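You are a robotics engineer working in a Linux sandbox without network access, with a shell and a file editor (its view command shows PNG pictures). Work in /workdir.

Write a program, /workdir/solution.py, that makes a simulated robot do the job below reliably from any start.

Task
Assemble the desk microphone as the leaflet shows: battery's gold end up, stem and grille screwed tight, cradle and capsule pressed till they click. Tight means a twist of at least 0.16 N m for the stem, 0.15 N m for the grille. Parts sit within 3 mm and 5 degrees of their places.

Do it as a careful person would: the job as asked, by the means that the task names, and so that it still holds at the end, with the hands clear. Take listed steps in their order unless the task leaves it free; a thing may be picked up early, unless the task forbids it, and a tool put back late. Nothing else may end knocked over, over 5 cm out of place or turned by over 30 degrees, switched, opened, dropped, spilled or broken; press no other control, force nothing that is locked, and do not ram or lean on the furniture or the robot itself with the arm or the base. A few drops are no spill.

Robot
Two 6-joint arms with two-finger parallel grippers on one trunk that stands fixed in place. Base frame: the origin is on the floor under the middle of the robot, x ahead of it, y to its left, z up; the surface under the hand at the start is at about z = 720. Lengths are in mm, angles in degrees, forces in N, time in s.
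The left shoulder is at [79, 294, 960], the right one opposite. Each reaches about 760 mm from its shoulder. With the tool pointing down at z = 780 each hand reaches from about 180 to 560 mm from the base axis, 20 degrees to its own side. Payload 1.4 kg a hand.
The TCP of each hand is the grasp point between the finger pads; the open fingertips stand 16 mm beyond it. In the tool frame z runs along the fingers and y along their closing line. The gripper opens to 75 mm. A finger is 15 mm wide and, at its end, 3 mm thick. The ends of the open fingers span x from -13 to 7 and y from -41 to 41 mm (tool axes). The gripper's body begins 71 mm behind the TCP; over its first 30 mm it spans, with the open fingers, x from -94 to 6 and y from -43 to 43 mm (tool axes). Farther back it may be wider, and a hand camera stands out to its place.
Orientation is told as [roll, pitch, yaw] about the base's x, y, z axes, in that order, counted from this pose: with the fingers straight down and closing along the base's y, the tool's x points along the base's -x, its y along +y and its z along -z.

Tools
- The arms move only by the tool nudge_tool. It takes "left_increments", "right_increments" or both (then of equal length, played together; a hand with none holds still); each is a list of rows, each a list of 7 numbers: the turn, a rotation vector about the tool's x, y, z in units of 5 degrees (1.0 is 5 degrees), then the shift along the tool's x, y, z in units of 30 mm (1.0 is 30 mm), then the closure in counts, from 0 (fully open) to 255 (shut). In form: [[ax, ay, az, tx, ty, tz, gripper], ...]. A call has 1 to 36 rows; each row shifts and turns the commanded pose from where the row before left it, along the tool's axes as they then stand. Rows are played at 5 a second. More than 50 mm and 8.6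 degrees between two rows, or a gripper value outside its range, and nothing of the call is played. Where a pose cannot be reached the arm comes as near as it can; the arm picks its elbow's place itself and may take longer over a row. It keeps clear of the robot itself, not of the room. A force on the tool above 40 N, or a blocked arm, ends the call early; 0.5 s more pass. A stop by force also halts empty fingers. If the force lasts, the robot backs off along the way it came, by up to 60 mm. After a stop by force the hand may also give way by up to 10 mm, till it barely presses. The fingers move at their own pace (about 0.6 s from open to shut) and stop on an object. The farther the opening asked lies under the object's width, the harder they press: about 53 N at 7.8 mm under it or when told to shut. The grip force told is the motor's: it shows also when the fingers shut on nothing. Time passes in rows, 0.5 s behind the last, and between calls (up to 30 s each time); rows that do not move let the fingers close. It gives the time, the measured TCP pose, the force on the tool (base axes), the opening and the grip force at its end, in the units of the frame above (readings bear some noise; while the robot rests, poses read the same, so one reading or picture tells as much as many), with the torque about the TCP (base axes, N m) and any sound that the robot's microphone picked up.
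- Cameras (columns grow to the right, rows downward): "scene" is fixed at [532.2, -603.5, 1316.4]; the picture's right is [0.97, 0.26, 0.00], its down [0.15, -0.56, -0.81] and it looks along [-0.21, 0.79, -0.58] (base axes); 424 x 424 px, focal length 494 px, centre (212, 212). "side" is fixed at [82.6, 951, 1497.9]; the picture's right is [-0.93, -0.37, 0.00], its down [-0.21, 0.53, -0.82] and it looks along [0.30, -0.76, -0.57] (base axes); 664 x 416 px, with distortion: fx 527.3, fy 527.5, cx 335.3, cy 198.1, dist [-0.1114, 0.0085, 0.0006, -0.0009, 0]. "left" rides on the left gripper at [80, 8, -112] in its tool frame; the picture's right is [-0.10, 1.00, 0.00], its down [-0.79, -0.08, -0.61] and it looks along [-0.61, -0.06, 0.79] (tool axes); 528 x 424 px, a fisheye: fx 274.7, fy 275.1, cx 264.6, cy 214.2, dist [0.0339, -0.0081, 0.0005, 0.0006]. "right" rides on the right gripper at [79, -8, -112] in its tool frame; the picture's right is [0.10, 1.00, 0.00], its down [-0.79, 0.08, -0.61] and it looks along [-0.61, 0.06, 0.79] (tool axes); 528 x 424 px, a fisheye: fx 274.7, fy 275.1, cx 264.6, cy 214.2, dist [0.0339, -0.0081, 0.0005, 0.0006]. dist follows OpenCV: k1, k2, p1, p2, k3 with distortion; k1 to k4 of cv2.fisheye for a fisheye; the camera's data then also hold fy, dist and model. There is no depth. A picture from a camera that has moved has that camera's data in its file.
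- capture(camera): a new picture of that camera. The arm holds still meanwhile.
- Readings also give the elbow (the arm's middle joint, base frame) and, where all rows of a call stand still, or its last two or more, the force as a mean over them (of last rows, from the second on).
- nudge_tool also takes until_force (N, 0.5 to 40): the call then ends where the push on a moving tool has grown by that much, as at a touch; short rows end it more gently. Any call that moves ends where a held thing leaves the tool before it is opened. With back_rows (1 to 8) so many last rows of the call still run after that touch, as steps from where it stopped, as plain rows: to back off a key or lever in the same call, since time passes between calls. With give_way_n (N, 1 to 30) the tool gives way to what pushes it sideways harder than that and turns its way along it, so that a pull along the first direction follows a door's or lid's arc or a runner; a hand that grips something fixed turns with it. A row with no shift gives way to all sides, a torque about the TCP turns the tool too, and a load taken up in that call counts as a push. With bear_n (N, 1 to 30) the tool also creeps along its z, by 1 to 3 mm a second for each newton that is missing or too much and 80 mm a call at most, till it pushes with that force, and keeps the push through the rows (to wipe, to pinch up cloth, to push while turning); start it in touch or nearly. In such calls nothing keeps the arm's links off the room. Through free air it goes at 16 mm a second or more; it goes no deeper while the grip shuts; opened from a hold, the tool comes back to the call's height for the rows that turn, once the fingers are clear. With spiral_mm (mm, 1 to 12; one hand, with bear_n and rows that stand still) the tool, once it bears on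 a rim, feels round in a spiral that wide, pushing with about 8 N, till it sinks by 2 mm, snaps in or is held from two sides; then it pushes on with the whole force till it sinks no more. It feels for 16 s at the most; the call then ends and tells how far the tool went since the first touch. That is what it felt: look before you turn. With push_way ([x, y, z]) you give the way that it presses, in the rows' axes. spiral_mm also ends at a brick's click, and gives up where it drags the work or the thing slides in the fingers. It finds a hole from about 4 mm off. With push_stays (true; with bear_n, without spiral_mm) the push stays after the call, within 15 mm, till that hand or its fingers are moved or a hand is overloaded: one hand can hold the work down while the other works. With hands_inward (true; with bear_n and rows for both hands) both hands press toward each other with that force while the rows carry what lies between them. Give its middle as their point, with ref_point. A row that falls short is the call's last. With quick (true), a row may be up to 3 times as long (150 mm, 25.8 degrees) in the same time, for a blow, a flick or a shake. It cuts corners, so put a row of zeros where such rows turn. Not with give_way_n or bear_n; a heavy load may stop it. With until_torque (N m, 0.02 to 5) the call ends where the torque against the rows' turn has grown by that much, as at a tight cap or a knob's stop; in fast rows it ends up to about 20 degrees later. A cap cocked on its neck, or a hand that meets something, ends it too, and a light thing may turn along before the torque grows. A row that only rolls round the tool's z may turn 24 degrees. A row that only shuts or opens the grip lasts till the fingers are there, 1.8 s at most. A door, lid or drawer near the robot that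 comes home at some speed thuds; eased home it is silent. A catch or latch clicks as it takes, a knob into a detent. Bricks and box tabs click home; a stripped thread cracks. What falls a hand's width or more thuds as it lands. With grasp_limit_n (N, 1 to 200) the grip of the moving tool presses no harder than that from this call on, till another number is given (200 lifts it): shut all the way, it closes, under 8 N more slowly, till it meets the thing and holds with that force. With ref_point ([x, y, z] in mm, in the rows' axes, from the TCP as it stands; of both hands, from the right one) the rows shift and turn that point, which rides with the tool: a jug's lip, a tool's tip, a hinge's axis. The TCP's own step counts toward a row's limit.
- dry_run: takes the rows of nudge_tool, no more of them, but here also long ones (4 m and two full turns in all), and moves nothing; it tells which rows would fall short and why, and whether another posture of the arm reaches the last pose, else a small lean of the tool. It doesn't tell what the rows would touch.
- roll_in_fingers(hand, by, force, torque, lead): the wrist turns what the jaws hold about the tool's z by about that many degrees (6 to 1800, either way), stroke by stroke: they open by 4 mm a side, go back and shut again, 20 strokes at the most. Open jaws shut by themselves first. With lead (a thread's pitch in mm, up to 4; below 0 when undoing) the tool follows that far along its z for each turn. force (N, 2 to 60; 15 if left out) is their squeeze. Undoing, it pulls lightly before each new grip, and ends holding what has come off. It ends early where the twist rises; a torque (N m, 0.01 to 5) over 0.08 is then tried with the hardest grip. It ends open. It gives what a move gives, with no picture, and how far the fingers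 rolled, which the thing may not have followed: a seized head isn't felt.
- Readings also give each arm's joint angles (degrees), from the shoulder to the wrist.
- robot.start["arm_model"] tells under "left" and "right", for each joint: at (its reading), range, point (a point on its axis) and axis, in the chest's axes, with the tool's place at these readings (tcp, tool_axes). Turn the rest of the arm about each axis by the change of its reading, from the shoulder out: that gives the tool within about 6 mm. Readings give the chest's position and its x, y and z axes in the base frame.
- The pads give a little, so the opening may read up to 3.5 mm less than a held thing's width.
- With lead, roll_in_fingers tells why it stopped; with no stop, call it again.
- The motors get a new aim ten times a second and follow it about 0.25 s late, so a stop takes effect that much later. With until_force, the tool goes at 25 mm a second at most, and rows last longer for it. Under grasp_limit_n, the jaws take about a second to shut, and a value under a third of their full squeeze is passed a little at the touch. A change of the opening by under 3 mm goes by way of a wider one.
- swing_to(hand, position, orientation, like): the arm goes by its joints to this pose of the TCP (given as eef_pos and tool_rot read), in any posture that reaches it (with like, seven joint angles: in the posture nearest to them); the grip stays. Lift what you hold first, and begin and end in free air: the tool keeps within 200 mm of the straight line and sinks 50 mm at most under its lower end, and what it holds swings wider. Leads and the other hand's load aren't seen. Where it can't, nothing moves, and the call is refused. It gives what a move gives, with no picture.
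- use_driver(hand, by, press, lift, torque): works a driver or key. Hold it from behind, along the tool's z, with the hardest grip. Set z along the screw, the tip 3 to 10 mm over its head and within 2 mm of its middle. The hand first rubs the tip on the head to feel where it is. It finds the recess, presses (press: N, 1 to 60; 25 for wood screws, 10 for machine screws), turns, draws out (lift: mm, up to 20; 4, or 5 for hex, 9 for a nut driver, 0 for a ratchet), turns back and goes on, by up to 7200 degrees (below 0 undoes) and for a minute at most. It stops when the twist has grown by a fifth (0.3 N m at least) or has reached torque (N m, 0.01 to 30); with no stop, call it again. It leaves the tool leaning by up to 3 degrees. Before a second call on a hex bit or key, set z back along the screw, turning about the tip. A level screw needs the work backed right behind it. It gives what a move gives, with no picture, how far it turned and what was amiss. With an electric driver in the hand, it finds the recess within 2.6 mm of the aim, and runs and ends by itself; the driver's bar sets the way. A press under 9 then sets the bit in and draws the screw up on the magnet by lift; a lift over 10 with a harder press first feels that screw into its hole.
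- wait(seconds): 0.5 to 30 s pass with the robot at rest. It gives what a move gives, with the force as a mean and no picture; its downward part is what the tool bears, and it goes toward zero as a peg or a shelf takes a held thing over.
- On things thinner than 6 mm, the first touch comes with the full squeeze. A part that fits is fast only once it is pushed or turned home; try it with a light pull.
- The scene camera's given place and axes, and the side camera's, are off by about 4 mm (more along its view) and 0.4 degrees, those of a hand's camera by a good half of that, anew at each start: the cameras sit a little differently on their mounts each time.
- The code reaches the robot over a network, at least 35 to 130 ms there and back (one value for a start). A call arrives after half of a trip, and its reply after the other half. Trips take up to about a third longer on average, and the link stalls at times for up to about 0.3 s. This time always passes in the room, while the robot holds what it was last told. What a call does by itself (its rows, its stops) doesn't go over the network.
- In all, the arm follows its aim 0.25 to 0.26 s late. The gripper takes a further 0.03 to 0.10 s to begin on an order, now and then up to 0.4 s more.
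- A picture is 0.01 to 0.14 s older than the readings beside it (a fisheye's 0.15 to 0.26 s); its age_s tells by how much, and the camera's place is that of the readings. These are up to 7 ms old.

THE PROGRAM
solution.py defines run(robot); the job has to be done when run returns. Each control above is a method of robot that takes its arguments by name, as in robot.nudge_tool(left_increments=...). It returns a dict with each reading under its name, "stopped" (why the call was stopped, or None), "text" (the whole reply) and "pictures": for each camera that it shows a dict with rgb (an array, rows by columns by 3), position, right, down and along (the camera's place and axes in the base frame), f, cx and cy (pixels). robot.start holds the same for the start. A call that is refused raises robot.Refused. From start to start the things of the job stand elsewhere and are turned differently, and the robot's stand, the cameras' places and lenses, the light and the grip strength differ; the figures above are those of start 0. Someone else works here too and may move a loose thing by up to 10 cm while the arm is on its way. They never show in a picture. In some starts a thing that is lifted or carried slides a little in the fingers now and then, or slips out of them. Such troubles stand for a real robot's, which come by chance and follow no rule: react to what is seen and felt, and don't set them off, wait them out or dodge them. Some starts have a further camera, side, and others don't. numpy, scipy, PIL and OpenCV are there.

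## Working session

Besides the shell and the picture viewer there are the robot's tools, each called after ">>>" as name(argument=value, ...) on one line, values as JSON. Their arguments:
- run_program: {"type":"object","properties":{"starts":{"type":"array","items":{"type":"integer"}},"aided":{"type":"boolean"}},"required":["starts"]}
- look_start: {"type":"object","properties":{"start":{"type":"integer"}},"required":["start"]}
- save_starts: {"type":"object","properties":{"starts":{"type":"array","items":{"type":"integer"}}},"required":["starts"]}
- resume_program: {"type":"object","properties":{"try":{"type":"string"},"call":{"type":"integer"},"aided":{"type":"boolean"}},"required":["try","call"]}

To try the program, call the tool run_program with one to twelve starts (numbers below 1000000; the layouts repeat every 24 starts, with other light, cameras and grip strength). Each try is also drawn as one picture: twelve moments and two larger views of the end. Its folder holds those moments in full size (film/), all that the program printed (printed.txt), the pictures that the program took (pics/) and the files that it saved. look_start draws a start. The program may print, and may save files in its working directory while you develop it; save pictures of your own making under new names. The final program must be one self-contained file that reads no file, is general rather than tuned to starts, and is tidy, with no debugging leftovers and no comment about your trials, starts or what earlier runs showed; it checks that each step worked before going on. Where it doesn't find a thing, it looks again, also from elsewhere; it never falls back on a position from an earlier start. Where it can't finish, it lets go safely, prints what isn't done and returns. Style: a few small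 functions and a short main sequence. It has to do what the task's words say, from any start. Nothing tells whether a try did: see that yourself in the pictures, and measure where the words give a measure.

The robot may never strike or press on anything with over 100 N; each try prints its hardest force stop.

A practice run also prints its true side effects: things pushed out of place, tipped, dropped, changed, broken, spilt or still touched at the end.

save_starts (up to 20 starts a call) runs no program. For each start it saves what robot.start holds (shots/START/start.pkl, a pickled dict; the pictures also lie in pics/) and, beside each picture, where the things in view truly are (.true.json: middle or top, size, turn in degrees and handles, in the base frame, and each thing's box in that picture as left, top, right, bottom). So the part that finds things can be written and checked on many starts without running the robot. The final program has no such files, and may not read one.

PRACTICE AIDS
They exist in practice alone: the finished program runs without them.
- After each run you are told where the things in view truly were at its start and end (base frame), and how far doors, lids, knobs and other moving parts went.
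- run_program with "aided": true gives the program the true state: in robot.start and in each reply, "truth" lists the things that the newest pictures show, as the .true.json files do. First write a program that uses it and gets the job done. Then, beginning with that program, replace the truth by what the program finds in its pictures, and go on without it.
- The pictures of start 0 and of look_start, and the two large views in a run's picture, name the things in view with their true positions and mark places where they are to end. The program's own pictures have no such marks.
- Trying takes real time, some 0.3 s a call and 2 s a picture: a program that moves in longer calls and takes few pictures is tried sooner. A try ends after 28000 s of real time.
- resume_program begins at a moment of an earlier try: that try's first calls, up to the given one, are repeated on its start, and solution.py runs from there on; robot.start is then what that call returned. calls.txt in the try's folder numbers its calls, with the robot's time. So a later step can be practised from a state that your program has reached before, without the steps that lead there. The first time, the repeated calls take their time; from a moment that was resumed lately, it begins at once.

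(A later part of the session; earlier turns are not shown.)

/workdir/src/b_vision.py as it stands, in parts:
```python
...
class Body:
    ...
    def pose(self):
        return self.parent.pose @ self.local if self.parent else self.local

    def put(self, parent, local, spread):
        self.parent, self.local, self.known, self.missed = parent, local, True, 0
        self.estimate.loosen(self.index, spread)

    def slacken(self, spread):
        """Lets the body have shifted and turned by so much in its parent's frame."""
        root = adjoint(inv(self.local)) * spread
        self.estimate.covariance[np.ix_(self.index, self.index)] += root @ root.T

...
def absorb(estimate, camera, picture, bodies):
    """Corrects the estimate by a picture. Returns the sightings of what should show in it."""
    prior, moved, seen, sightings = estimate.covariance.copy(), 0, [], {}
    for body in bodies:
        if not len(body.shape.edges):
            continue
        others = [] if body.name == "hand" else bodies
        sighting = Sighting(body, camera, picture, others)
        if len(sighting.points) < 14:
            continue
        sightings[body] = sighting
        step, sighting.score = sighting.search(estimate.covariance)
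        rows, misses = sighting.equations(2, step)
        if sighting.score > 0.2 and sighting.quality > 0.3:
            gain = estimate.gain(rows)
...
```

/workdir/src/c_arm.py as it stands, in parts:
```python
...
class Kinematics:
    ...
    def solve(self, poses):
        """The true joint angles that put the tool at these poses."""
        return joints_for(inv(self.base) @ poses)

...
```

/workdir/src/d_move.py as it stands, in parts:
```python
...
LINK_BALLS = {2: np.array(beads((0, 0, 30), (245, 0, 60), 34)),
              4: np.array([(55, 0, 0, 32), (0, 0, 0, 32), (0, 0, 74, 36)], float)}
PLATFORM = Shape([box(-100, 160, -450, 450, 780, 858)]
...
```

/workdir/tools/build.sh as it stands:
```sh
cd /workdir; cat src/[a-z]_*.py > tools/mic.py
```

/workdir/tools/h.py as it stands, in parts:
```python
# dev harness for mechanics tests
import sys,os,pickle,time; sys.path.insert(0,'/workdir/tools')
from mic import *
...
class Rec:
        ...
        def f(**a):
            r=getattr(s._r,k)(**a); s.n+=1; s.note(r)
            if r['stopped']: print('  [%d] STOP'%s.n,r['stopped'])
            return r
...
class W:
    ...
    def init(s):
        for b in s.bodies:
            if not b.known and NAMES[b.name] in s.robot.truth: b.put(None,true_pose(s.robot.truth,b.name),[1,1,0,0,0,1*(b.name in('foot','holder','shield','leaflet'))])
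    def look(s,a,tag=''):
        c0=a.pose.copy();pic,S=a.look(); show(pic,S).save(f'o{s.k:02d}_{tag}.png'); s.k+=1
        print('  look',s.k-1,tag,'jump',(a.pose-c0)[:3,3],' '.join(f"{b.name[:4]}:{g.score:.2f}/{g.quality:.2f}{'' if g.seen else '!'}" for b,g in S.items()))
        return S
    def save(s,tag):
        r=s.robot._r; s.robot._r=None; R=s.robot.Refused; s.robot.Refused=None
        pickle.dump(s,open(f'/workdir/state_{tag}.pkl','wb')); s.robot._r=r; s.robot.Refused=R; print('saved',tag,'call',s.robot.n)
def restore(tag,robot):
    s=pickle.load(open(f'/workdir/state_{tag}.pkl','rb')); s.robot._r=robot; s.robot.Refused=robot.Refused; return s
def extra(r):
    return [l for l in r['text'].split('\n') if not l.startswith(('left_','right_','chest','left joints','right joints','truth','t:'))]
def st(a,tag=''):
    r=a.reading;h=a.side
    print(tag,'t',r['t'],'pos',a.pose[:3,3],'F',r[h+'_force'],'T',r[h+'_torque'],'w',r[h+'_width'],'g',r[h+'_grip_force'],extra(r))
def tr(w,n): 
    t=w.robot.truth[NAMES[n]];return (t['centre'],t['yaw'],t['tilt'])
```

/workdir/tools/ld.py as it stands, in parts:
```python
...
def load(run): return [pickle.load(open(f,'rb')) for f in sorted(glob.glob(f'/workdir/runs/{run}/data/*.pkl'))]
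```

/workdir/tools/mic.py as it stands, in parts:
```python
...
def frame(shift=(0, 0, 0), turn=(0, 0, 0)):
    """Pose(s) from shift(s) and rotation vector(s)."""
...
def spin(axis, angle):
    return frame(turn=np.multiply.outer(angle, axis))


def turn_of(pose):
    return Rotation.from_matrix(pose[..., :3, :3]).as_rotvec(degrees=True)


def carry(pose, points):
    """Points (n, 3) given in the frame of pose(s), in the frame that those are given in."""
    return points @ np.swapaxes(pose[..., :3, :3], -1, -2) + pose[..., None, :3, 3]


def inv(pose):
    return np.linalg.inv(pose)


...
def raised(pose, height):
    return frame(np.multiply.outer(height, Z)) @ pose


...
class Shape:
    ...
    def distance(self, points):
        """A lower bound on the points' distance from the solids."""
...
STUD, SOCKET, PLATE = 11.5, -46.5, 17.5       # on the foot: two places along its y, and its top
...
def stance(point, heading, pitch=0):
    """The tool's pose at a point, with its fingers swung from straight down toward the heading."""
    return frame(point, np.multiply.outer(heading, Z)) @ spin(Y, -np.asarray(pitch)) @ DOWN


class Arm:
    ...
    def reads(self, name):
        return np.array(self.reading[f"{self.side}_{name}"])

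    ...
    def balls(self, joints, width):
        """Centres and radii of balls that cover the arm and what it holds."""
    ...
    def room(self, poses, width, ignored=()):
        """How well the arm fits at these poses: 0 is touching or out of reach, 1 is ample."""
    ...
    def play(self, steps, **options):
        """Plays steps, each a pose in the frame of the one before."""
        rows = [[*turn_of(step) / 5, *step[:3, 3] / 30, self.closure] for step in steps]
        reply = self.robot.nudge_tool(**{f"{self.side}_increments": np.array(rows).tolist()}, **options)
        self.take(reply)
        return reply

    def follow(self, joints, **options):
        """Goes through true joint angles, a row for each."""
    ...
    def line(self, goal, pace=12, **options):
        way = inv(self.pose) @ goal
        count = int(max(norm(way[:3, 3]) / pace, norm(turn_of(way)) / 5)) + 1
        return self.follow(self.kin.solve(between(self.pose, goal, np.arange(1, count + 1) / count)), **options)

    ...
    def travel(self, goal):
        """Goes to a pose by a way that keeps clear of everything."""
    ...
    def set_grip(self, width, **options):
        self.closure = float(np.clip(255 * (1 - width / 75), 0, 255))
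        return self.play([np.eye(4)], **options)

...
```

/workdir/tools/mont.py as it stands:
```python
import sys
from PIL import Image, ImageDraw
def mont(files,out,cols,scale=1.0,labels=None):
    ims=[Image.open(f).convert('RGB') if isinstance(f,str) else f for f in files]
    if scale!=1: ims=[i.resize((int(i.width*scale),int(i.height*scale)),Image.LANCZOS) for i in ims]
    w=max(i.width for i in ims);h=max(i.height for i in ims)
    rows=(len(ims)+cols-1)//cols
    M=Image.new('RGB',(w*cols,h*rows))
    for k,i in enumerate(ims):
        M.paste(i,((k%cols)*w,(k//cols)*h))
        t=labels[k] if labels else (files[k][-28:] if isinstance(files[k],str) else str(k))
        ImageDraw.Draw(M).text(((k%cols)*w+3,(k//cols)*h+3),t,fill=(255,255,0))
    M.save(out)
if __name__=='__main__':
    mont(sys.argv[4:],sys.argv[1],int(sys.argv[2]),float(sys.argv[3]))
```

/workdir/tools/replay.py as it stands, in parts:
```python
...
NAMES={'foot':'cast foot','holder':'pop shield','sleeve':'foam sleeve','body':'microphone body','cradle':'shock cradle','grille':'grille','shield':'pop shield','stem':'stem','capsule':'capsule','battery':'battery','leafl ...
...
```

View /workdir/view/a.png

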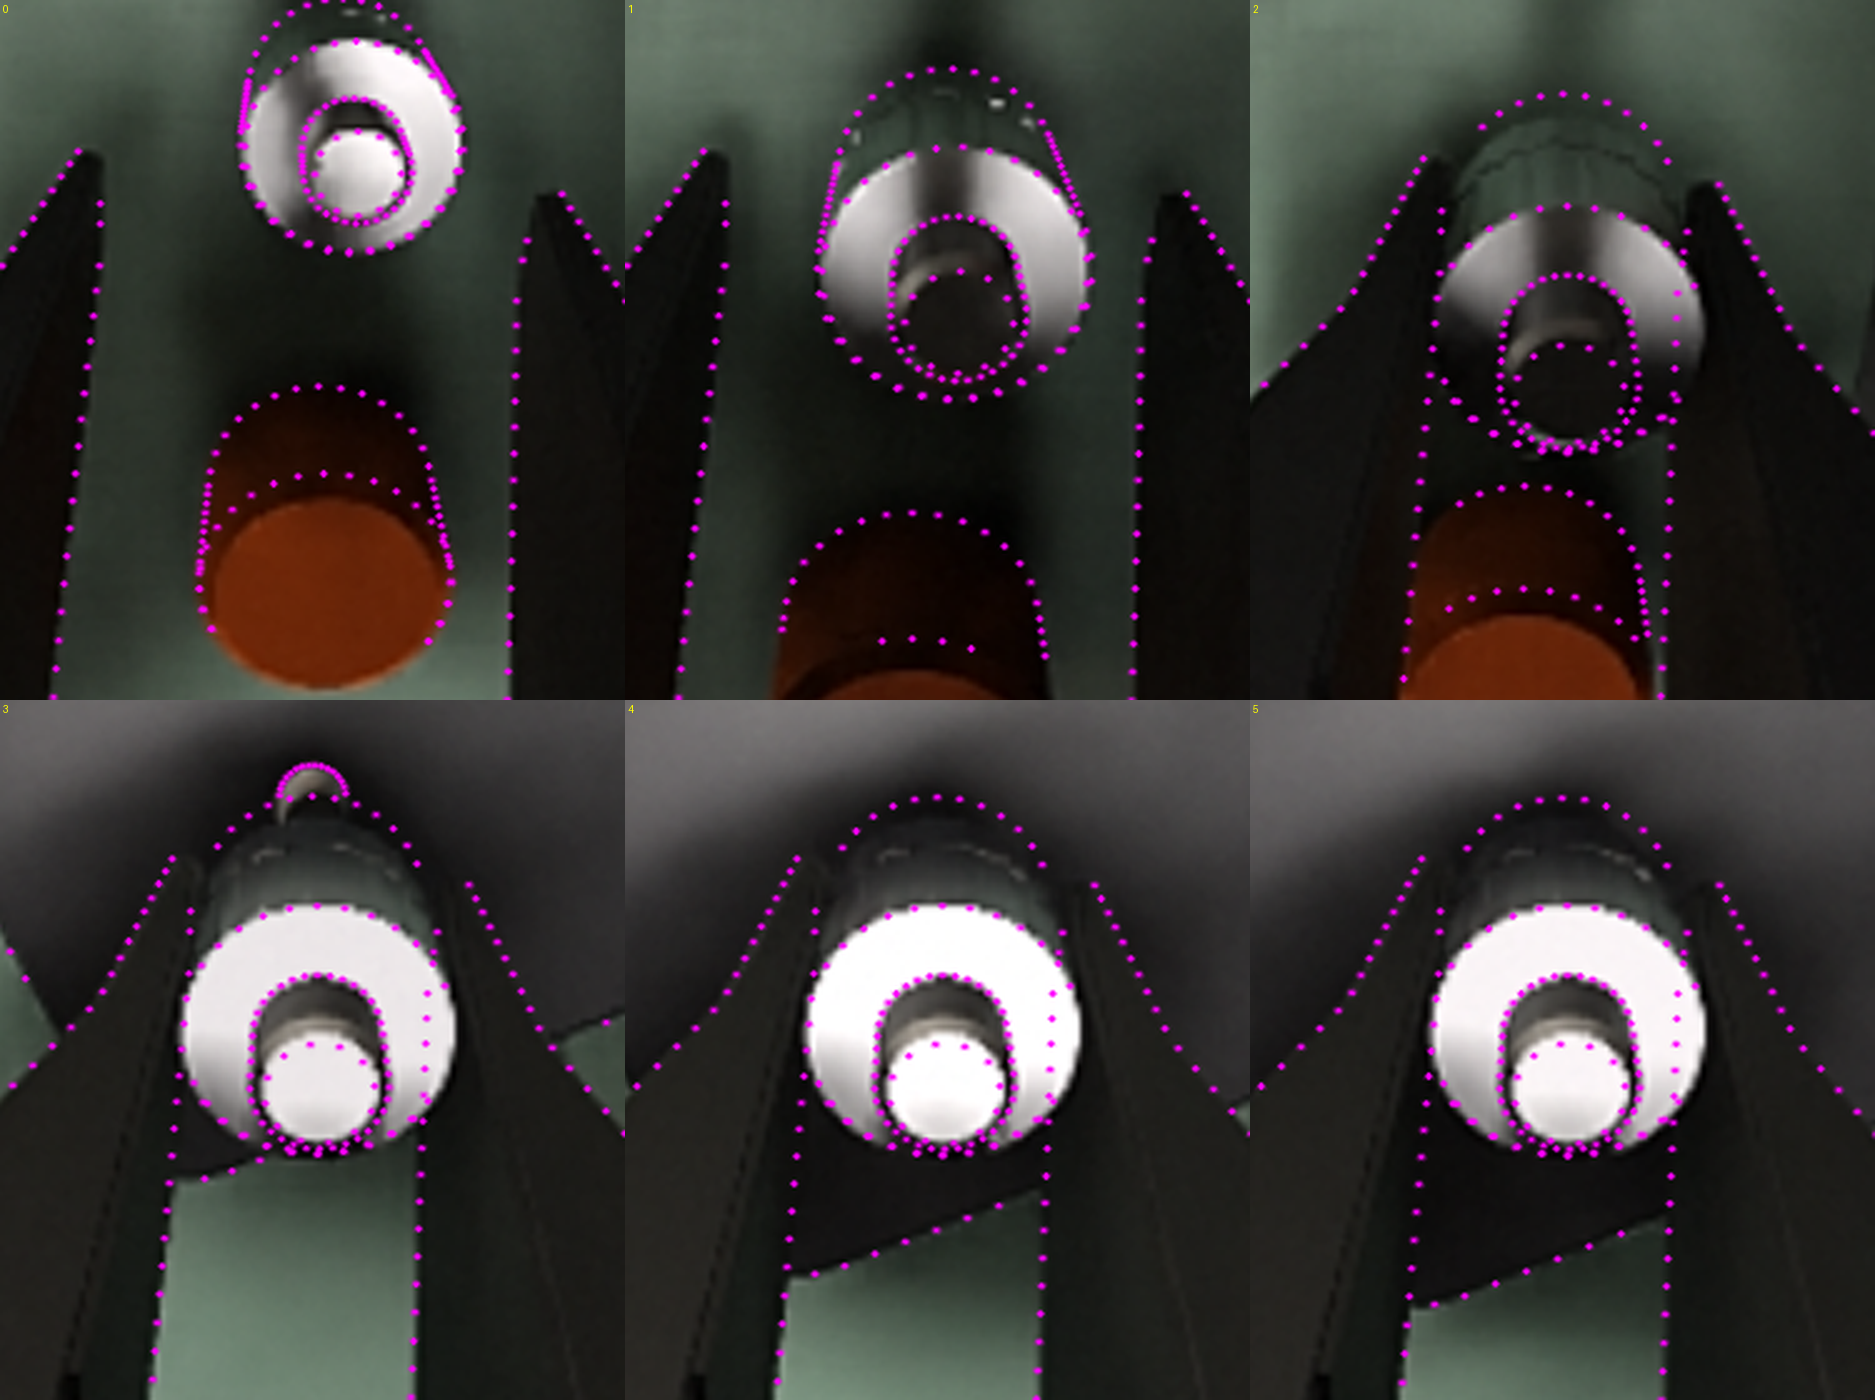

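```bash
cd /workdir; python - <<'EOF'
p='src/b_vision.py';s=open(p).read()
s=s.replace('''others = [] if body.name == "hand" else bodies''','''others = [other for other in bodies if not other.name == body.name == "hand"]''')
open(p,'w').write(s)
EOF
sh tools/build.sh
cat > tools/m.py <<'EOF'
from h import *
YAWS=np.arange(0,360,10.)
def smooth(r): return r+.05*np.roll(r,1)+.05*np.roll(r,-1)+.05*np.roll(r,2)+.05*np.roll(r,-2)
def pick(w,a,n,h,wd,force,pitch=0,yaws=YAWS,kind=0):
    b=w.p[n];G=stance(h*Z,kind,pitch)
    for o in w.arms:
        if o is not a: o.travel(o.rest)
    c=b.pose@spin(Z,yaws)@G; room=np.minimum(a.room(c,wd+20,[b]),a.room(c@frame(-40*Z),wd+20,[b]))
    y=yaws[smooth(room).argmax()];print(n,'room',room.max())
    goal=lambda: b.pose@spin(Z,y)@G
    a.set_grip(wd+20);a.travel(goal()@frame(-40*Z));w.look(a,n+'_hover')
    for d in(25,12): a.line(goal()@frame(-d*Z))
    w.look(a,n+'_at')
    for d in(5,0): a.line(goal()@frame(-d*Z))
    a.set_grip(0,grasp_limit_n=force);st(a,'shut');print('   miss',(inv(goal())@a.pose)[:3,3],turn_of(inv(goal())@a.pose))
    l=inv(a.pose)@b.pose@spin(Z,y);l[1,3]=0;b.put(a.kin,l,np.zeros(6));b.slacken([.8,.3,.6,.3,.3,.3]);a.held=b
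    a.line(raised(a.pose,30));w.look(a,n+'_held');print('in hand',(l@inv(b.local))[:3,3],turn_of(l@inv(b.local)),tr(w,n))
def over(w,a,n,z,wd,yaws=YAWS,at=STUD):
    b=a.held;f=w.p['foot']
    seat=lambda y,z: f.pose@frame([0,at,z])@spin(Z,y)@inv(b.local)
    a.held=None;room=a.room(seat(yaws,z),wd+14,[b]);a.held=b
    y=yaws[smooth(room).argmax()];print('room',room.max())
    a.travel(seat(y,z+36));w.look(a,n+'_over');E=[]
    for d in(24,15,10,6,3):
        a.line(seat(y,z+d));E.append((inv(f.pose@frame([0,at,z+d]))@b.pose)[:3,3])
        if d in(15,6): w.look(a,n+'_near')
    print('  err',*E);print('  truth',tr(w,n),'est',b.pose[:3,3],'aim',(f.pose@frame([0,at,z]))[:3,3],tr(w,'foot'))
def bear(w,a,force,rows=10,**k):
    r=a.play([np.eye(4)]*rows,bear_n=force,push_way=(a.pose[:3,:3].T@-Z).tolist(),**k);st(a,'bear %d bottom %.1f'%(force,a.held.pose[2,3]-720));return a.held.pose[2,3]-720
def let(w,a,n,wd,at=STUD):
    b=a.held;z=b.pose[2,3]-720;a.set_grip(wd+14);b.put(w.p['foot'],frame([0,at,z]),[.3,.3,3,0,0,0]);a.held=None
    a.line(raised(a.pose,35));w.look(a,n+'_done');print('DONE',n,tr(w,n),w.robot.truth[NAMES[n]]['foot_top_z'],b.local[:3,3])
def screw(w,R,n,h,wd,y0,y1):
    P=w.p
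    c=lambda y,z: R.kin.solve(stance((P['foot'].pose@frame([0,STUD,z]))[:3,3],y))
    R.travel(stance(P[n].pose[:3,3]+(h+40)*Z,y0));R.line(stance(P[n].pose[:3,3]+h*Z,y0))
    for k in range(16):
        z=P[n].local[2,3]+h
        R.follow(c([y0],z));R.set_grip(0,grasp_limit_n=30)
        r=R.follow(c(np.linspace(y0,y1,22)[1:],R.pose[2,3]-720),bear_n=4,until_torque=.2);T=R.reads('torque')[2]
        if n=='grille': w.robot.capture(camera=R.side);print(k,T,tr(w,n),tr(w,'body'),tr(w,'cradle')[1],tr(w,'foot')[1],extra(r))
        if r['stopped']: break
        R.set_grip(wd+14);R.follow(c(np.linspace(y1,y0,22),z));P[n].local[2,3]-=.6
    print('strokes',k+1)
EOF
cat > solution.py <<'EOF'
import sys; sys.path.insert(0,'/workdir/tools')
from m import *
def run(robot):
    w=W(robot); w.init(); L,R=w.arms; P=w.p
    w.look(L);w.look(R);L.travel(L.rest);w.look(L)
    pick(w,R,'stem',26,26,30,-15);over(w,R,'stem',30,26)
    if bear(w,R,5)>26: return
    let(w,R,'stem',26);screw(w,R,'stem',26,26,100,-60)
    R.set_grip(0,grasp_limit_n=200);R.play([spin(Z,3)]*6,bear_n=15);st(R,'tight');R.set_grip(40);R.line(raised(R.pose,60))
    P['stem'].put(P['foot'],frame([0,STUD,18]),[.2,.2,.5,0,0,0]);w.look(R,'stem');print(tr(w,'stem'))
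    pick(w,L,'cradle',28,54,200);over(w,L,'cradle',66,54);w.save('c')
    for f in(5,10,15,20,25,30): z=bear(w,L,f)
    if z>60: return
    let(w,L,'cradle',54);w.save('d')
EOF
cat > tools/last.sh <<'EOF'
cd /workdir; cut -c1-${1:-210} $(ls -d runs/* | tail -1)/printed.txt | grep -v '^  look' 
EOF
```

```text
(no output)
```

>>> run_program(starts=[23], aided=true)

```text
start 23: the program ran to its end; ended at 236 s after 121 calls; force stops 0; side effects: none; picture: runs/013_start23/film.png
truly, at the start (base frame, mm): cast foot middle [367.0, 3.0, 735.0], turned 83.0 degrees; microphone body middle [319.0, 124.0, 755.0], turned -130.0 degrees; battery middle [298.0, -140.0, 745.0], turned -166.0 degrees; foam sleeve middle [250.0, -46.0, 736.0], turned 147.0 degrees; pop shield middle [400.0, 141.0, 812.0], turned -90.0 degrees; stem middle [253.0, -109.0, 744.0], turned -69.0 degrees; shock cradle middle [342.0, 223.0, 740.0], turned -11.0 degrees; capsule middle [478.0, 34.0, 736.0], turned 166.0 degrees; grille middle [370.0, -128.0, 743.0], turned 128.0 degrees; link plug middle [410.0, 315.0, 740.0], turned -90.0 degrees; leaflet middle [572.0, -52.0, 867.0], turned -91.0 degrees; camera bracket middle [300.0, 377.0, 725.0], turned -94.0 degrees; lock pin middle [414.0, 380.0, 727.0], turned -90.0 degrees; lock pin middle [414.0, 435.0, 727.0], turned -90.0 degrees; thumb nut middle [261.0, 510.0, 733.0], turned -90.0 degrees
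truly, at the end (base frame, mm): cast foot middle [367.0, 4.0, 735.0], turned 81.0 degrees; microphone body middle [319.0, 124.0, 755.0], turned -130.0 degrees; battery middle [298.0, -140.0, 745.0], turned -166.0 degrees; foam sleeve middle [250.0, -46.0, 736.0], turned 147.0 degrees; pop shield middle [393.0, 141.0, 812.0], turned -90.0 degrees; stem middle [355.0, 5.0, 762.0], turned -10.0 degrees; shock cradle middle [355.0, 5.0, 795.0], turned -118.0 degrees; capsule middle [478.0, 34.0, 736.0], turned 166.0 degrees; grille middle [370.0, -128.0, 743.0], turned 128.0 degrees; leaflet middle [572.0, -52.0, 867.0], turned -91.0 degrees; link plug middle [410.0, 315.0, 740.0], turned -90.0 degrees; camera bracket middle [300.0, 377.0, 725.0], turned -94.0 degrees; lock pin middle [414.0, 380.0, 727.0], turned -90.0 degrees; lock pin middle [414.0, 435.0, 727.0], turned -90.0 degrees
.95 foot:0.87/0.51 hold:0.74/0.92 body:0.72/0.60 crad:0.70/0.60 shie:0.51/0.18! caps:0.79/1.00 leaf:0.82/0.94
  look 12 cradle_at jump [-0.36  0.59  0.74] hand:0.77/0.84 hand:0.87/0.98 foot:0.82/0.42 hold:0.69/0.86 body:0.69/0.59 crad:0.68/0.61 shie:0.48/0.19! caps:0.85/1.00 leaf:0.82/0.87
shut t 199.0 pos [339.85 223.08 747.69] F [-1.0, 0.5, 1.1] T [0.04, -0.01, 0.03] w 52.8 g 55.0 []
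   miss [1.61 0.62 0.31] [-0.34  0.37  0.57]
  look 13 cradle_held jump [-0.17 -0.24 -0.48] hand:0.86/0.94 hand:0.86/0.91 foot:0.85/0.37 hold:0.76/0.94 body:0.71/0.61 crad:0.60/0.59 shie:0.56/0.27! caps:0.80/0.96 leaf:0.75/0.88
in hand [0.22 0.18 0.64] [0.13 0.19 0.01] ([340.0, 224.0, 768.0], -11.0, 1)
room 1.0
  look 14 cradle_over jump [ 1.35  1.89 -1.25] hand:0.85/0.94 hand:0.84/0.88 foot:0.85/0.81 hold:0.80/0.86 slee:0.79/1.00 crad:0.59/0.49 gril:0.51/0.77 shie:0.38/0.13! stem:0.51/0.61 caps:0.76/0.77 leaf:0.77/1.00
  look 15 cradle_near jump [0.23 0.53 0.25] hand:0.88/1.00 hand:0.79/0.79 foot:0.85/0.78 hold:0.81/0.85 slee:0.79/1.00 crad:0.58/0.51 gril:0.56/0.79 stem:0.45/0.46 caps:0.77/0.69 leaf:0.81/1.00
  look 16 cradle_near jump [ 0.11  1.39 -0.44] hand:0.87/1.00 hand:0.75/0.71 foot:0.83/0.76 hold:0.82/0.85 slee:0.79/1.00 crad:0.54/0.49 gril:0.55/0.65 stem:0.44/0.48 caps:0.78/0.74 leaf:0.78/1.00
  err [-0.36 -1.26  0.3 ] [ 0.78  0.16 -0.79] [-0.27 -0.19 -0.21] [-0.34 -0.18  0.58] [ 0.85 -0.26  0.41]
  truth ([357.0, 6.0, 810.0], -118.0, 1) est [356.24   5.73 789.41] aim [355.87   4.92 786.  ] ([367.0, 4.0, 735.0], 81.0, 0)
saved c call 112
bear 5 bottom 54.3 t 220.7 pos [354.55   6.29 801.35] F [-0.9, 0.5, 2.6] T [-0.11, 0.0, 0.0] w 52.8 g 54.8 ['heard: snap']
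bear 10 bottom 53.2 t 223.2 pos [354.84   6.26 800.26] F [-0.8, 0.4, 8.5] T [-0.16, 0.06, -0.01] w 52.8 g 54.9 []
bear 15 bottom 51.8 t 225.8 pos [354.65   5.84 798.88] F [-1.9, 2.6, 15.1] T [-0.06, 0.1, -0.04] w 52.8 g 54.5 []
bear 20 bottom 51.0 t 228.3 pos [354.7    5.65 798.1 ] F [-4.6, 3.7, 19.8] T [-0.19, 0.04, -0.01] w 52.8 g 55.0 []
bear 25 bottom 50.3 t 230.9 pos [354.75   5.66 797.31] F [-5.3, 4.2, 23.7] T [-0.09, 0.12, -0.03] w 52.8 g 54.8 []
bear 30 bottom 49.3 t 233.4 pos [355.03   5.32 796.37] F [-4.0, 3.6, 28.4] T [-0.04, 0.08, -0.05] w 52.8 g 54.8 []
  look 17 cradle_done jump [ 1.41  1.36 -2.15] hand:0.65/0.73 hand:0.61/0.56 foot:0.86/0.62 hold:0.76/0.85 slee:0.80/0.93 crad:0.56/0.47 caps:0.77/0.80
DONE cradle ([355.0, 5.0, 795.0], -118.0, 0) [774.0, 815.0] [ 0.23 12.27 53.6 ]
saved d call 121
```

```bash
sh /workdir/tools/last.sh
```

```text
stem room 1.0
shut t 19.9 pos [ 253.95 -109.56  745.25] F [0.1, 1.2, -1.3] T [0.04, 0.01, 0.04] w 25.0 g 26.0 []
   miss [ 0.51 -0.72  0.92] [ 0.13 -0.17 -0.  ]
in hand [ 0.36 -0.13  0.33] [-0.07 -0.06 -0.01] ([253.0, -111.0, 770.0], -70.0, 1)
room 1.0
  err [ 0.86 -0.94  1.02] [-1.52 -0.19  0.53] [ 1.22  0.85 -0.49] [0.34 0.88 0.94] [ 0.19  0.09 -1.4 ]
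  truth ([355.0, 5.0, 775.0], -9.0, 0) est [355.9    5.07 751.6 ] aim [355.96   4.87 750.  ] ([367.0, 3.0, 735.0], 83.0, 0)
bear 5 bottom 24.4 t 36.3 pos [357.38   4.1  769.13] F [-3.4, -4.1, 6.1] T [0.13, 0.09, 0.06] w 25.0 g 25.4 []
DONE stem ([356.0, 5.0, 768.0], -9.0, 0) [744.0, 792.0] [ 0.04 11.39 24.66]
  [81] STOP stopped in row 5 (right hand): the torque grew by the amount asked; the commanded pose is now the measured one
strokes 10
tight t 176.0 pos [356.32   4.91 762.77] F [-2.2, -2.6, 10.3] T [-0.03, 0.15, 0.59] w 24.8 g 54.4 []
([355.0, 5.0, 762.0], -10.0, 0)
cradle room 0.888824617924218
shut t 199.0 pos [339.85 223.08 747.69] F [-1.0, 0.5, 1.1] T [0.04, -0.01, 0.03] w 52.8 g 55.0 []
   miss [1.61 0.62 0.31] [-0.34  0.37  0.57]
in hand [0.22 0.18 0.64] [0.13 0.19 0.01] ([340.0, 224.0, 768.0], -11.0, 1)
room 1.0
  err [-0.36 -1.26  0.3 ] [ 0.78  0.16 -0.79] [-0.27 -0.19 -0.21] [-0.34 -0.18  0.58] [ 0.85 -0.26  0.41]
  truth ([357.0, 6.0, 810.0], -118.0, 1) est [356.24   5.73 789.41] aim [355.87   4.92 786.  ] ([367.0, 4.0, 735.0], 81.0, 0)
saved c call 112
bear 5 bottom 54.3 t 220.7 pos [354.55   6.29 801.35] F [-0.9, 0.5, 2.6] T [-0.11, 0.0, 0.0] w 52.8 g 54.8 ['heard: snap']
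bear 10 bottom 53.2 t 223.2 pos [354.84   6.26 800.26] F [-0.8, 0.4, 8.5] T [-0.16, 0.06, -0.01] w 52.8 g 54.9 []
bear 15 bottom 51.8 t 225.8 pos [354.65   5.84 798.88] F [-1.9, 2.6, 15.1] T [-0.06, 0.1, -0.04] w 52.8 g 54.5 []
bear 20 bottom 51.0 t 228.3 pos [354.7    5.65 798.1 ] F [-4.6, 3.7, 19.8] T [-0.19, 0.04, -0.01] w 52.8 g 55.0 []
bear 25 bottom 50.3 t 230.9 pos [354.75   5.66 797.31] F [-5.3, 4.2, 23.7] T [-0.09, 0.12, -0.03] w 52.8 g 54.8 []
bear 30 bottom 49.3 t 233.4 pos [355.03   5.32 796.37] F [-4.0, 3.6, 28.4] T [-0.04, 0.08, -0.05] w 52.8 g 54.8 []
DONE cradle ([355.0, 5.0, 795.0], -118.0, 0) [774.0, 815.0] [ 0.23 12.27 53.6 ]
saved d call 121
```

```bash
cd /workdir; grep '^  look' runs/013_start23/printed.txt | sed -E 's/jump.*(hold:[^ ]*).*(shie:[^ ]*).*/\1 \2/' | cut -c1-90; python - <<'EOF'
import sys; sys.path.insert(0,'tools')
from m import *
w=pickle.load(open('state_c.pkl','rb'));R=w.arms[1]
print(w.p['shield'].pose[:3,3],w.p['holder'].pose[:3,3])
for y in (100,80,60,30,0,-30,-60):
    j=R.kin.solve(stance([356,5,763],y));c,r=R.balls(j,40);g=w.p['shield'].shape.distance(carry(inv(w.p['shield'].pose),c))-r;print(y,g.min(),g.argmin(),len(g),c[g.argmin()])
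EOF
ls runs/013_start23/film; python tools/mont.py view/a.png 4 1.1 runs/013_start23/film/*
```

```text
  look 0  hold:0.77/0.95 shie:0.77/0.73
  look 1  hold:0.74/0.94 shie:0.81/0.88
  look 2  hold:0.70/0.92 shie:0.76/0.82
  look 3 stem_hover jump [ 4.16 -2.51 -3.26] hand:0.81/0.93 hand:0.76/0.91 foot:0.82/0.71 
  look 4 stem_at jump [-0.37 -0.47 -0.12] hand:0.81/0.95 hand:0.69/0.77 foot:0.81/0.75 sle
  look 5 stem_held jump [ 0.1  -1.09 -1.22] hand:0.70/0.69 hand:0.74/0.82 foot:0.81/0.70 s
  look 6 stem_over hold:0.75/0.94 shie:0.78/0.40
  look 7 stem_near hold:0.74/0.94 shie:0.77/0.43
  look 8 stem_near hold:0.74/0.93 shie:0.72/0.13!
  look 9 stem_done hold:0.74/0.94 shie:0.75/0.16!
  look 10 stem jump [-1.03 -0.25  0.08] hand:0.65/0.70 hand:0.75/0.79 foot:0.82/0.70 hold:
  look 11 cradle_hover hold:0.74/0.92 shie:0.51/0.18!
  look 12 cradle_at hold:0.69/0.86 shie:0.48/0.19!
  look 13 cradle_held hold:0.76/0.94 shie:0.56/0.27!
  look 14 cradle_over hold:0.80/0.86 shie:0.38/0.13!
  look 15 cradle_near jump [0.23 0.53 0.25] hand:0.88/1.00 hand:0.79/0.79 foot:0.85/0.78 h
  look 16 cradle_near jump [ 0.11  1.39 -0.44] hand:0.87/1.00 hand:0.75/0.71 foot:0.83/0.7
  look 17 cradle_done jump [ 1.41  1.36 -2.15] hand:0.65/0.73 hand:0.61/0.56 foot:0.86/0.6
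[399.9  140.73 724.  ] [400.1  141.12 720.  ]
100 15.51997263964293 119 122 [382.91  91.13 929.3 ]
80 16.011573923396725 119 122 [399.29  90.21 929.3 ]
60 9.359300231949788 119 122 [414.93  83.86 929.3 ]
30 24.18900219806674 18 122 [409.18  66.88 848.  ]
0 51.27343258556462 119 122 [440.56  42.15 929.3 ]
-30 69.47390490547924 21 122 [379.03  22.88 848.  ]
-60 64.72202217567732 110 122 [310.    84.67 885.  ]
00_0s.png
01_20s.png
02_32s.png
03_54s.png
04_75s.png
05_88s.png
06_110s.png
07_123s.png
08_149s.png
09_179s.png
10_210s.png
11_236s.png
```

View /workdir/view/a.png

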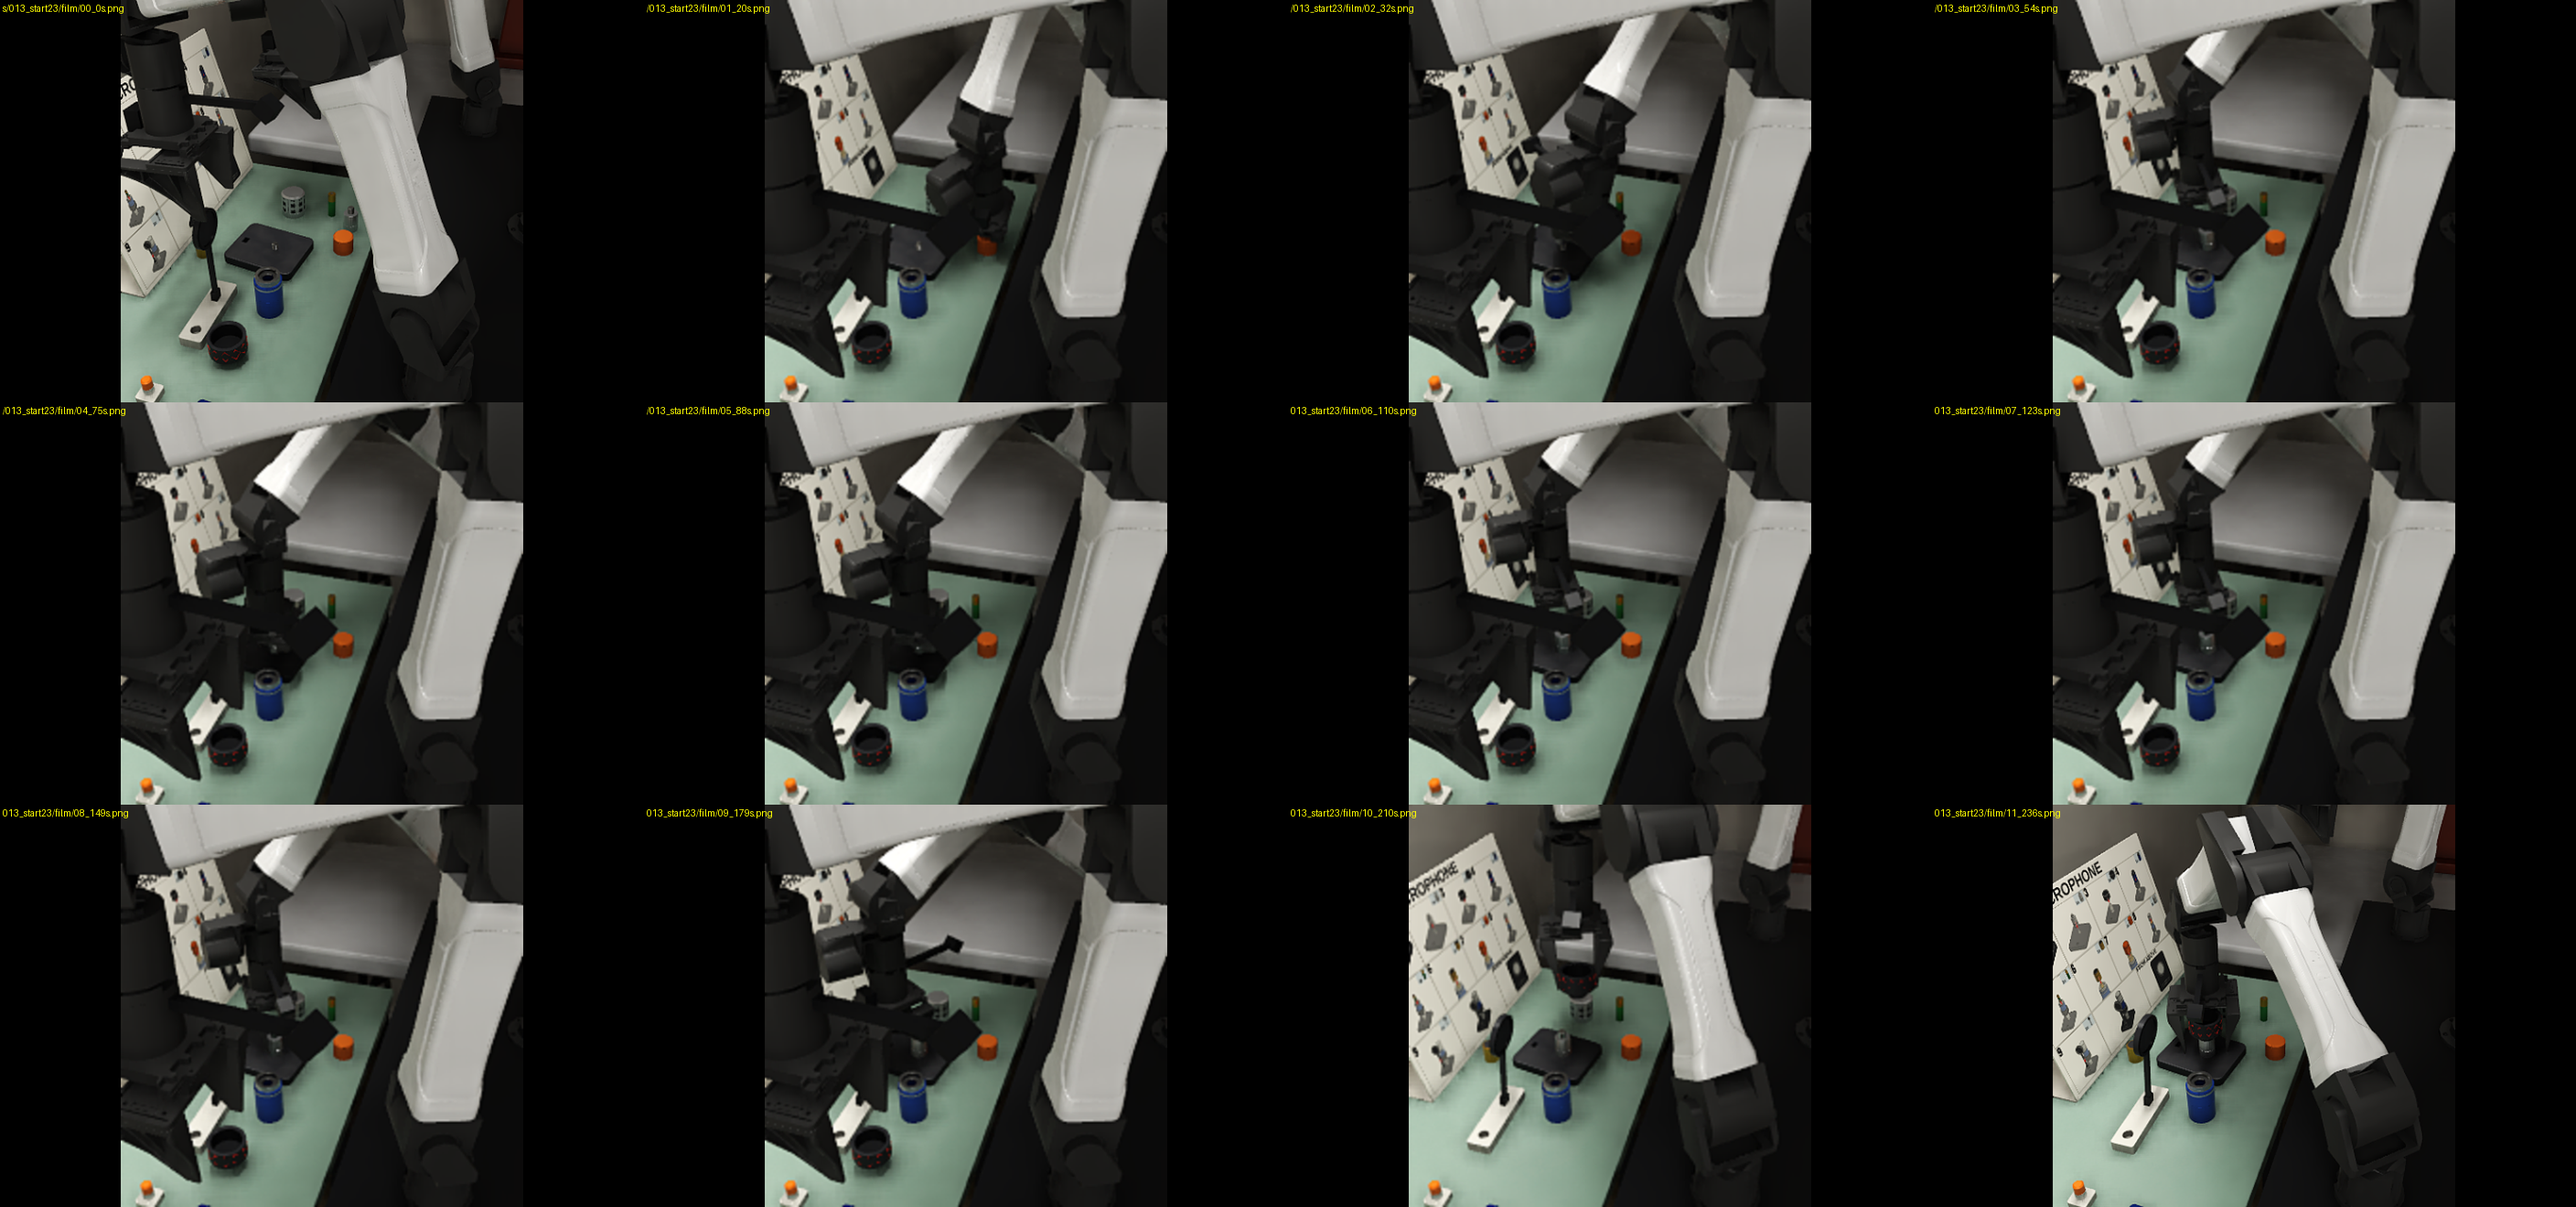

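```bash
cd /workdir; sed -i 's/4: np.array(\[(55, 0, 0, 32), (0, 0, 0, 32), (0, 0, 74, 36)\], float)/4: np.array([(64, 0, 0, 40), (35, 0, 0, 36), (-10, 0, 0, 36), (0, 0, 74, 42)], float)/' src/d_move.py; sh tools/build.sh
cat > solution.py <<'EOF'
import sys; sys.path.insert(0,'/workdir/tools')
from m import *
def run(robot):
    w=restore('d',robot); L,R=w.arms; P=w.p
    P['shield'].put(None,P['shield'].pose,[.5,.5,0,3,1,1])
    pick(w,L,'body',52,42,40);over(w,L,'body',95,42)
    bear(w,L,5,14);z=bear(w,L,12)
    if z>85: return
    let(w,L,'body',42);w.save('e')
    pick(w,R,'battery',49,14,20);top=P['body'].local[2,3];over(w,R,'battery',top+64,14)
    z=bear(w,R,3,8)
    if z>top+55: return
    let(w,R,'battery',6);w.save('f')
    pick(w,L,'capsule',27,26,200,20);over(w,L,'capsule',top+71,26);w.save('g')
    for f in(3,6,10,15,20): z=bear(w,L,f,6)
    if z>top+68: return
    let(w,L,'capsule',26);w.save('h')
    pick(w,R,'sleeve',24,35,15,-15);over(w,R,'sleeve',top+96,35);w.save('i')
    for f in(2,5,10): z=bear(w,R,f,10)
    if z>top+85: return
    let(w,R,'sleeve',35);w.save('j')
    pick(w,R,'grille',32,44,40);over(w,R,'grille',top+103,44);w.save('k')
    for f in(3,6): z=bear(w,R,f,14)
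    if z>top+85: return
    let(w,R,'grille',44);w.save('l')
EOF
```

```text
(no output)
```

>>> resume_program(try="013_start23", call=121, aided=true)

```text
start 23: the program crashed; ended at 340 s after 64 calls; force stops 0; side effects: none; picture: runs/014_start23/film.png
truly, at the start (base frame, mm): cast foot middle [367.0, 3.0, 735.0], turned 83.0 degrees; microphone body middle [319.0, 124.0, 755.0], turned -130.0 degrees; battery middle [298.0, -140.0, 745.0], turned -166.0 degrees; foam sleeve middle [250.0, -46.0, 736.0], turned 147.0 degrees; pop shield middle [400.0, 141.0, 812.0], turned -90.0 degrees; stem middle [253.0, -109.0, 744.0], turned -69.0 degrees; shock cradle middle [342.0, 223.0, 740.0], turned -11.0 degrees; capsule middle [478.0, 34.0, 736.0], turned 166.0 degrees; grille middle [370.0, -128.0, 743.0], turned 128.0 degrees; link plug middle [410.0, 315.0, 740.0], turned -90.0 degrees; leaflet middle [572.0, -52.0, 867.0], turned -91.0 degrees; camera bracket middle [300.0, 377.0, 725.0], turned -94.0 degrees; lock pin middle [414.0, 380.0, 727.0], turned -90.0 degrees; lock pin middle [414.0, 435.0, 727.0], turned -90.0 degrees; thumb nut middle [261.0, 510.0, 733.0], turned -90.0 degrees
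truly, at the end (base frame, mm): cast foot middle [367.0, 4.0, 735.0], turned 81.0 degrees; microphone body middle [356.0, 5.0, 827.0], turned 173.0 degrees; battery middle [356.0, 5.0, 850.0], turned -8.0 degrees; foam sleeve middle [250.0, -46.0, 736.0], turned 147.0 degrees; pop shield middle [393.0, 141.0, 812.0], turned -90.0 degrees; stem middle [355.0, 5.0, 762.0], turned -10.0 degrees; shock cradle middle [355.0, 5.0, 795.0], turned -118.0 degrees; capsule middle [478.0, 34.0, 736.0], turned 166.0 degrees; grille middle [370.0, -128.0, 743.0], turned 128.0 degrees; link plug middle [410.0, 315.0, 740.0], turned -90.0 degrees; leaflet middle [569.0, 560.0, 867.0], turned -90.0 degrees; lock pin middle [414.0, 380.0, 727.0], turned -90.0 degrees; lock pin middle [414.0, 435.0, 727.0], turned -90.0 degrees; camera bracket middle [300.0, 377.0, 725.0], turned -94.0 degrees; thumb nut middle [261.0, 510.0, 733.0], turned -90.0 degrees; leaflet middle [572.0, -52.0, 867.0], turned -91.0 degrees
80/0.89 hold:0.75/0.93 slee:0.80/0.94 body:0.66/0.60 crad:0.54/0.47 shie:0.85/0.75 caps:0.79/0.82 batt:0.77/0.94 leaf:0.71/1.00
  err [ 1.91 -0.62  1.98] [-1.11  0.96 -5.8 ] [ 0.29 -0.5   0.86] [-0.36 -0.15 -0.48] [-1.49 -0.01  2.28]
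  truth ([355.0, 4.0, 885.0], -8.0, 0) est [355.38   3.38 860.56] aim [355.58   4.86 855.28] ([367.0, 4.0, 735.0], 81.0, 0)
bear 3 bottom 119.5 t 319.8 pos [355.78   5.8  887.19] F [0.2, 0.6, 1.3] T [-0.08, 0.04, -0.03] w 13.5 g 16.4 []
  look 31 battery_done jump [-0.99  0.21 -0.57] hand:0.88/0.63 hand:0.75/0.79 foot:0.81/0.95 hold:0.75/0.93 slee:0.80/0.96 body:0.66/0.61 crad:0.53/0.51 gril:0.48/0.82 shie:0.83/0.69 caps:0.77/0.74 batt:0.55/0.48 leaf:0.69/0.97
DONE battery ([356.0, 5.0, 850.0], -8.0, 0) [825.0, 876.0] [ -0.09  11.13 108.5 ]
saved f call 179
capsule room 0.057124380358593164
Traceback (most recent call last):
  File "solution.py", line 14, in run
    pick(w,L,'capsule',27,26,200,20);over(w,L,'capsule',top+71,26);w.save('g')
    ~~~~^^^^^^^^^^^^^^^^^^^^^^^^^^^^
  File "/workdir/tools/m.py", line 11, in pick
    a.set_grip(wd+20);a.travel(goal()@frame(-40*Z));w.look(a,n+'_hover')
                      ~~~~~~~~^^^^^^^^^^^^^^^^^^^^^
  File "/workdir/tools/mic.py", line 670, in travel
    return self.settle(goal, 2.0, 2)
           ~~~~~~~~~~~^^^^^^^^^^^^^^
  File "/workdir/tools/mic.py", line 628, in settle
    self.line(goal)
    ~~~~~~~~~^^^^^^
  File "/workdir/tools/mic.py", line 620, in line
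    return self.follow(self.kin.solve(between(self.pose, goal, np.arange(1, count + 1) / count)), **options)
           ~~~~~~~~~~~^^^^^^^^^^^^^^^^^^^^^^^^^^^^^^^^^^^^^^^^^^^^^^^^^^^^^^^^^^^^^^^^^^^^^^^^^^^^^^^^^^^^^^
  File "/workdir/tools/mic.py", line 612, in follow
    reply = self.play(steps[first:first + 36], **options)
  File "/workdir/tools/mic.py", line 603, in play
    reply = self.robot.nudge_tool(**{f"{self.side}_increments": np.array(rows).tolist()}, **options)
  File "/workdir/tools/h.py", line 15, in f
    r=getattr(s._r,k)(**a); s.n+=1; s.note(r)
Refused: row 29 steps farther than a row can; nothing moved
```

```bash
sh /workdir/tools/last.sh
```

```text
body room 0.7167273446647242
shut t 251.2 pos [318.65 123.6  771.31] F [0.4, 0.3, 0.3] T [-0.03, 0.02, -0.02] w 41.5 g 33.0 []
   miss [ 0.14 -0.52  0.69] [ 0.26 -0.07  0.23]
in hand [ 0.31 -0.14 -0.02] [ 0.27 -0.34 -0.  ] ([317.0, 126.0, 779.0], -130.0, 0)
room 1.0
  err [-0.63 -0.91  0.98] [ 0.05  1.02 -0.33] [-0.67 -0.16 -0.49] [ 2.12  1.33 -3.12] [-0.14  0.5   2.02]
  truth ([357.0, 5.0, 856.0], 173.0, 1) est [355.22   4.7  820.02] aim [355.73   4.78 815.  ] ([367.0, 4.0, 735.0], 81.0, 0)
bear 5 bottom 70.6 t 268.9 pos [356.     4.2  842.41] F [1.2, 0.1, 2.1] T [-0.02, 0.0, -0.03] w 41.5 g 33.2 []
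bear 12 bottom 69.2 t 271.4 pos [356.2    3.97 840.96] F [-0.1, -2.6, 11.2] T [-0.04, 0.1, -0.05] w 41.5 g 33.1 []
DONE body ([356.0, 5.0, 827.0], 173.0, 0) [791.0, 862.0] [ 0.43 11.4  71.24]
saved e call 149
battery room 1.0
shut t 297.3 pos [ 296.67 -140.69  767.7 ] F [-0.4, 0.2, 0.5] T [-0.04, 0.04, -0.02] w 13.5 g 16.2 []
   miss [ 0.08 -1.08  1.3 ] [ 0.19 -0.04 -0.25]
in hand [-0.52 -0.16 -0.05] [-0.04 -0.08  0.  ] ([295.0, -142.0, 771.0], -167.0, 0)
room 1.0
  err [ 1.91 -0.62  1.98] [-1.11  0.96 -5.8 ] [ 0.29 -0.5   0.86] [-0.36 -0.15 -0.48] [-1.49 -0.01  2.28]
  truth ([355.0, 4.0, 885.0], -8.0, 0) est [355.38   3.38 860.56] aim [355.58   4.86 855.28] ([367.0, 4.0, 735.0], 81.0, 0)
bear 3 bottom 119.5 t 319.8 pos [355.78   5.8  887.19] F [0.2, 0.6, 1.3] T [-0.08, 0.04, -0.03] w 13.5 g 16.4 []
DONE battery ([356.0, 5.0, 850.0], -8.0, 0) [825.0, 876.0] [ -0.09  11.13 108.5 ]
saved f call 179
capsule room 0.057124380358593164
Traceback (most recent call last):
  File "solution.py", line 14, in run
    pick(w,L,'capsule',27,26,200,20);over(w,L,'capsule',top+71,26);w.save('g')
    ~~~~^^^^^^^^^^^^^^^^^^^^^^^^^^^^
  File "/workdir/tools/m.py", line 11, in pick
    a.set_grip(wd+20);a.travel(goal()@frame(-40*Z));w.look(a,n+'_hover')
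                      ~~~~~~~~^^^^^^^^^^^^^^^^^^^^^
  File "/workdir/tools/mic.py", line 670, in travel
    return self.settle(goal, 2.0, 2)
           ~~~~~~~~~~~^^^^^^^^^^^^^^
  File "/workdir/tools/mic.py", line 628, in settle
    self.line(goal)
    ~~~~~~~~~^^^^^^
  File "/workdir/tools/mic.py", line 620, in line
    return self.follow(self.kin.solve(between(self.pose, goal, np.arange(1, count + 1) / count)), **options)
           ~~~~~~~~~~~^^^^^^^^^^^^^^^^^^^^^^^^^^^^^^^^^^^^^^^^^^^^^^^^^^^^^^^^^^^^^^^^^^^^^^^^^^^^^^^^^^^^^^
  File "/workdir/tools/mic.py", line 612, in follow
    reply = self.play(steps[first:first + 36], **options)
  File "/workdir/tools/mic.py", line 603, in play
    reply = self.robot.nudge_tool(**{f"{self.side}_increments": np.array(rows).tolist()}, **options)
  File "/workdir/tools/h.py", line 15, in f
    r=getattr(s._r,k)(**a); s.n+=1; s.note(r)
Refused: row 29 steps farther than a row can; nothing moved
```

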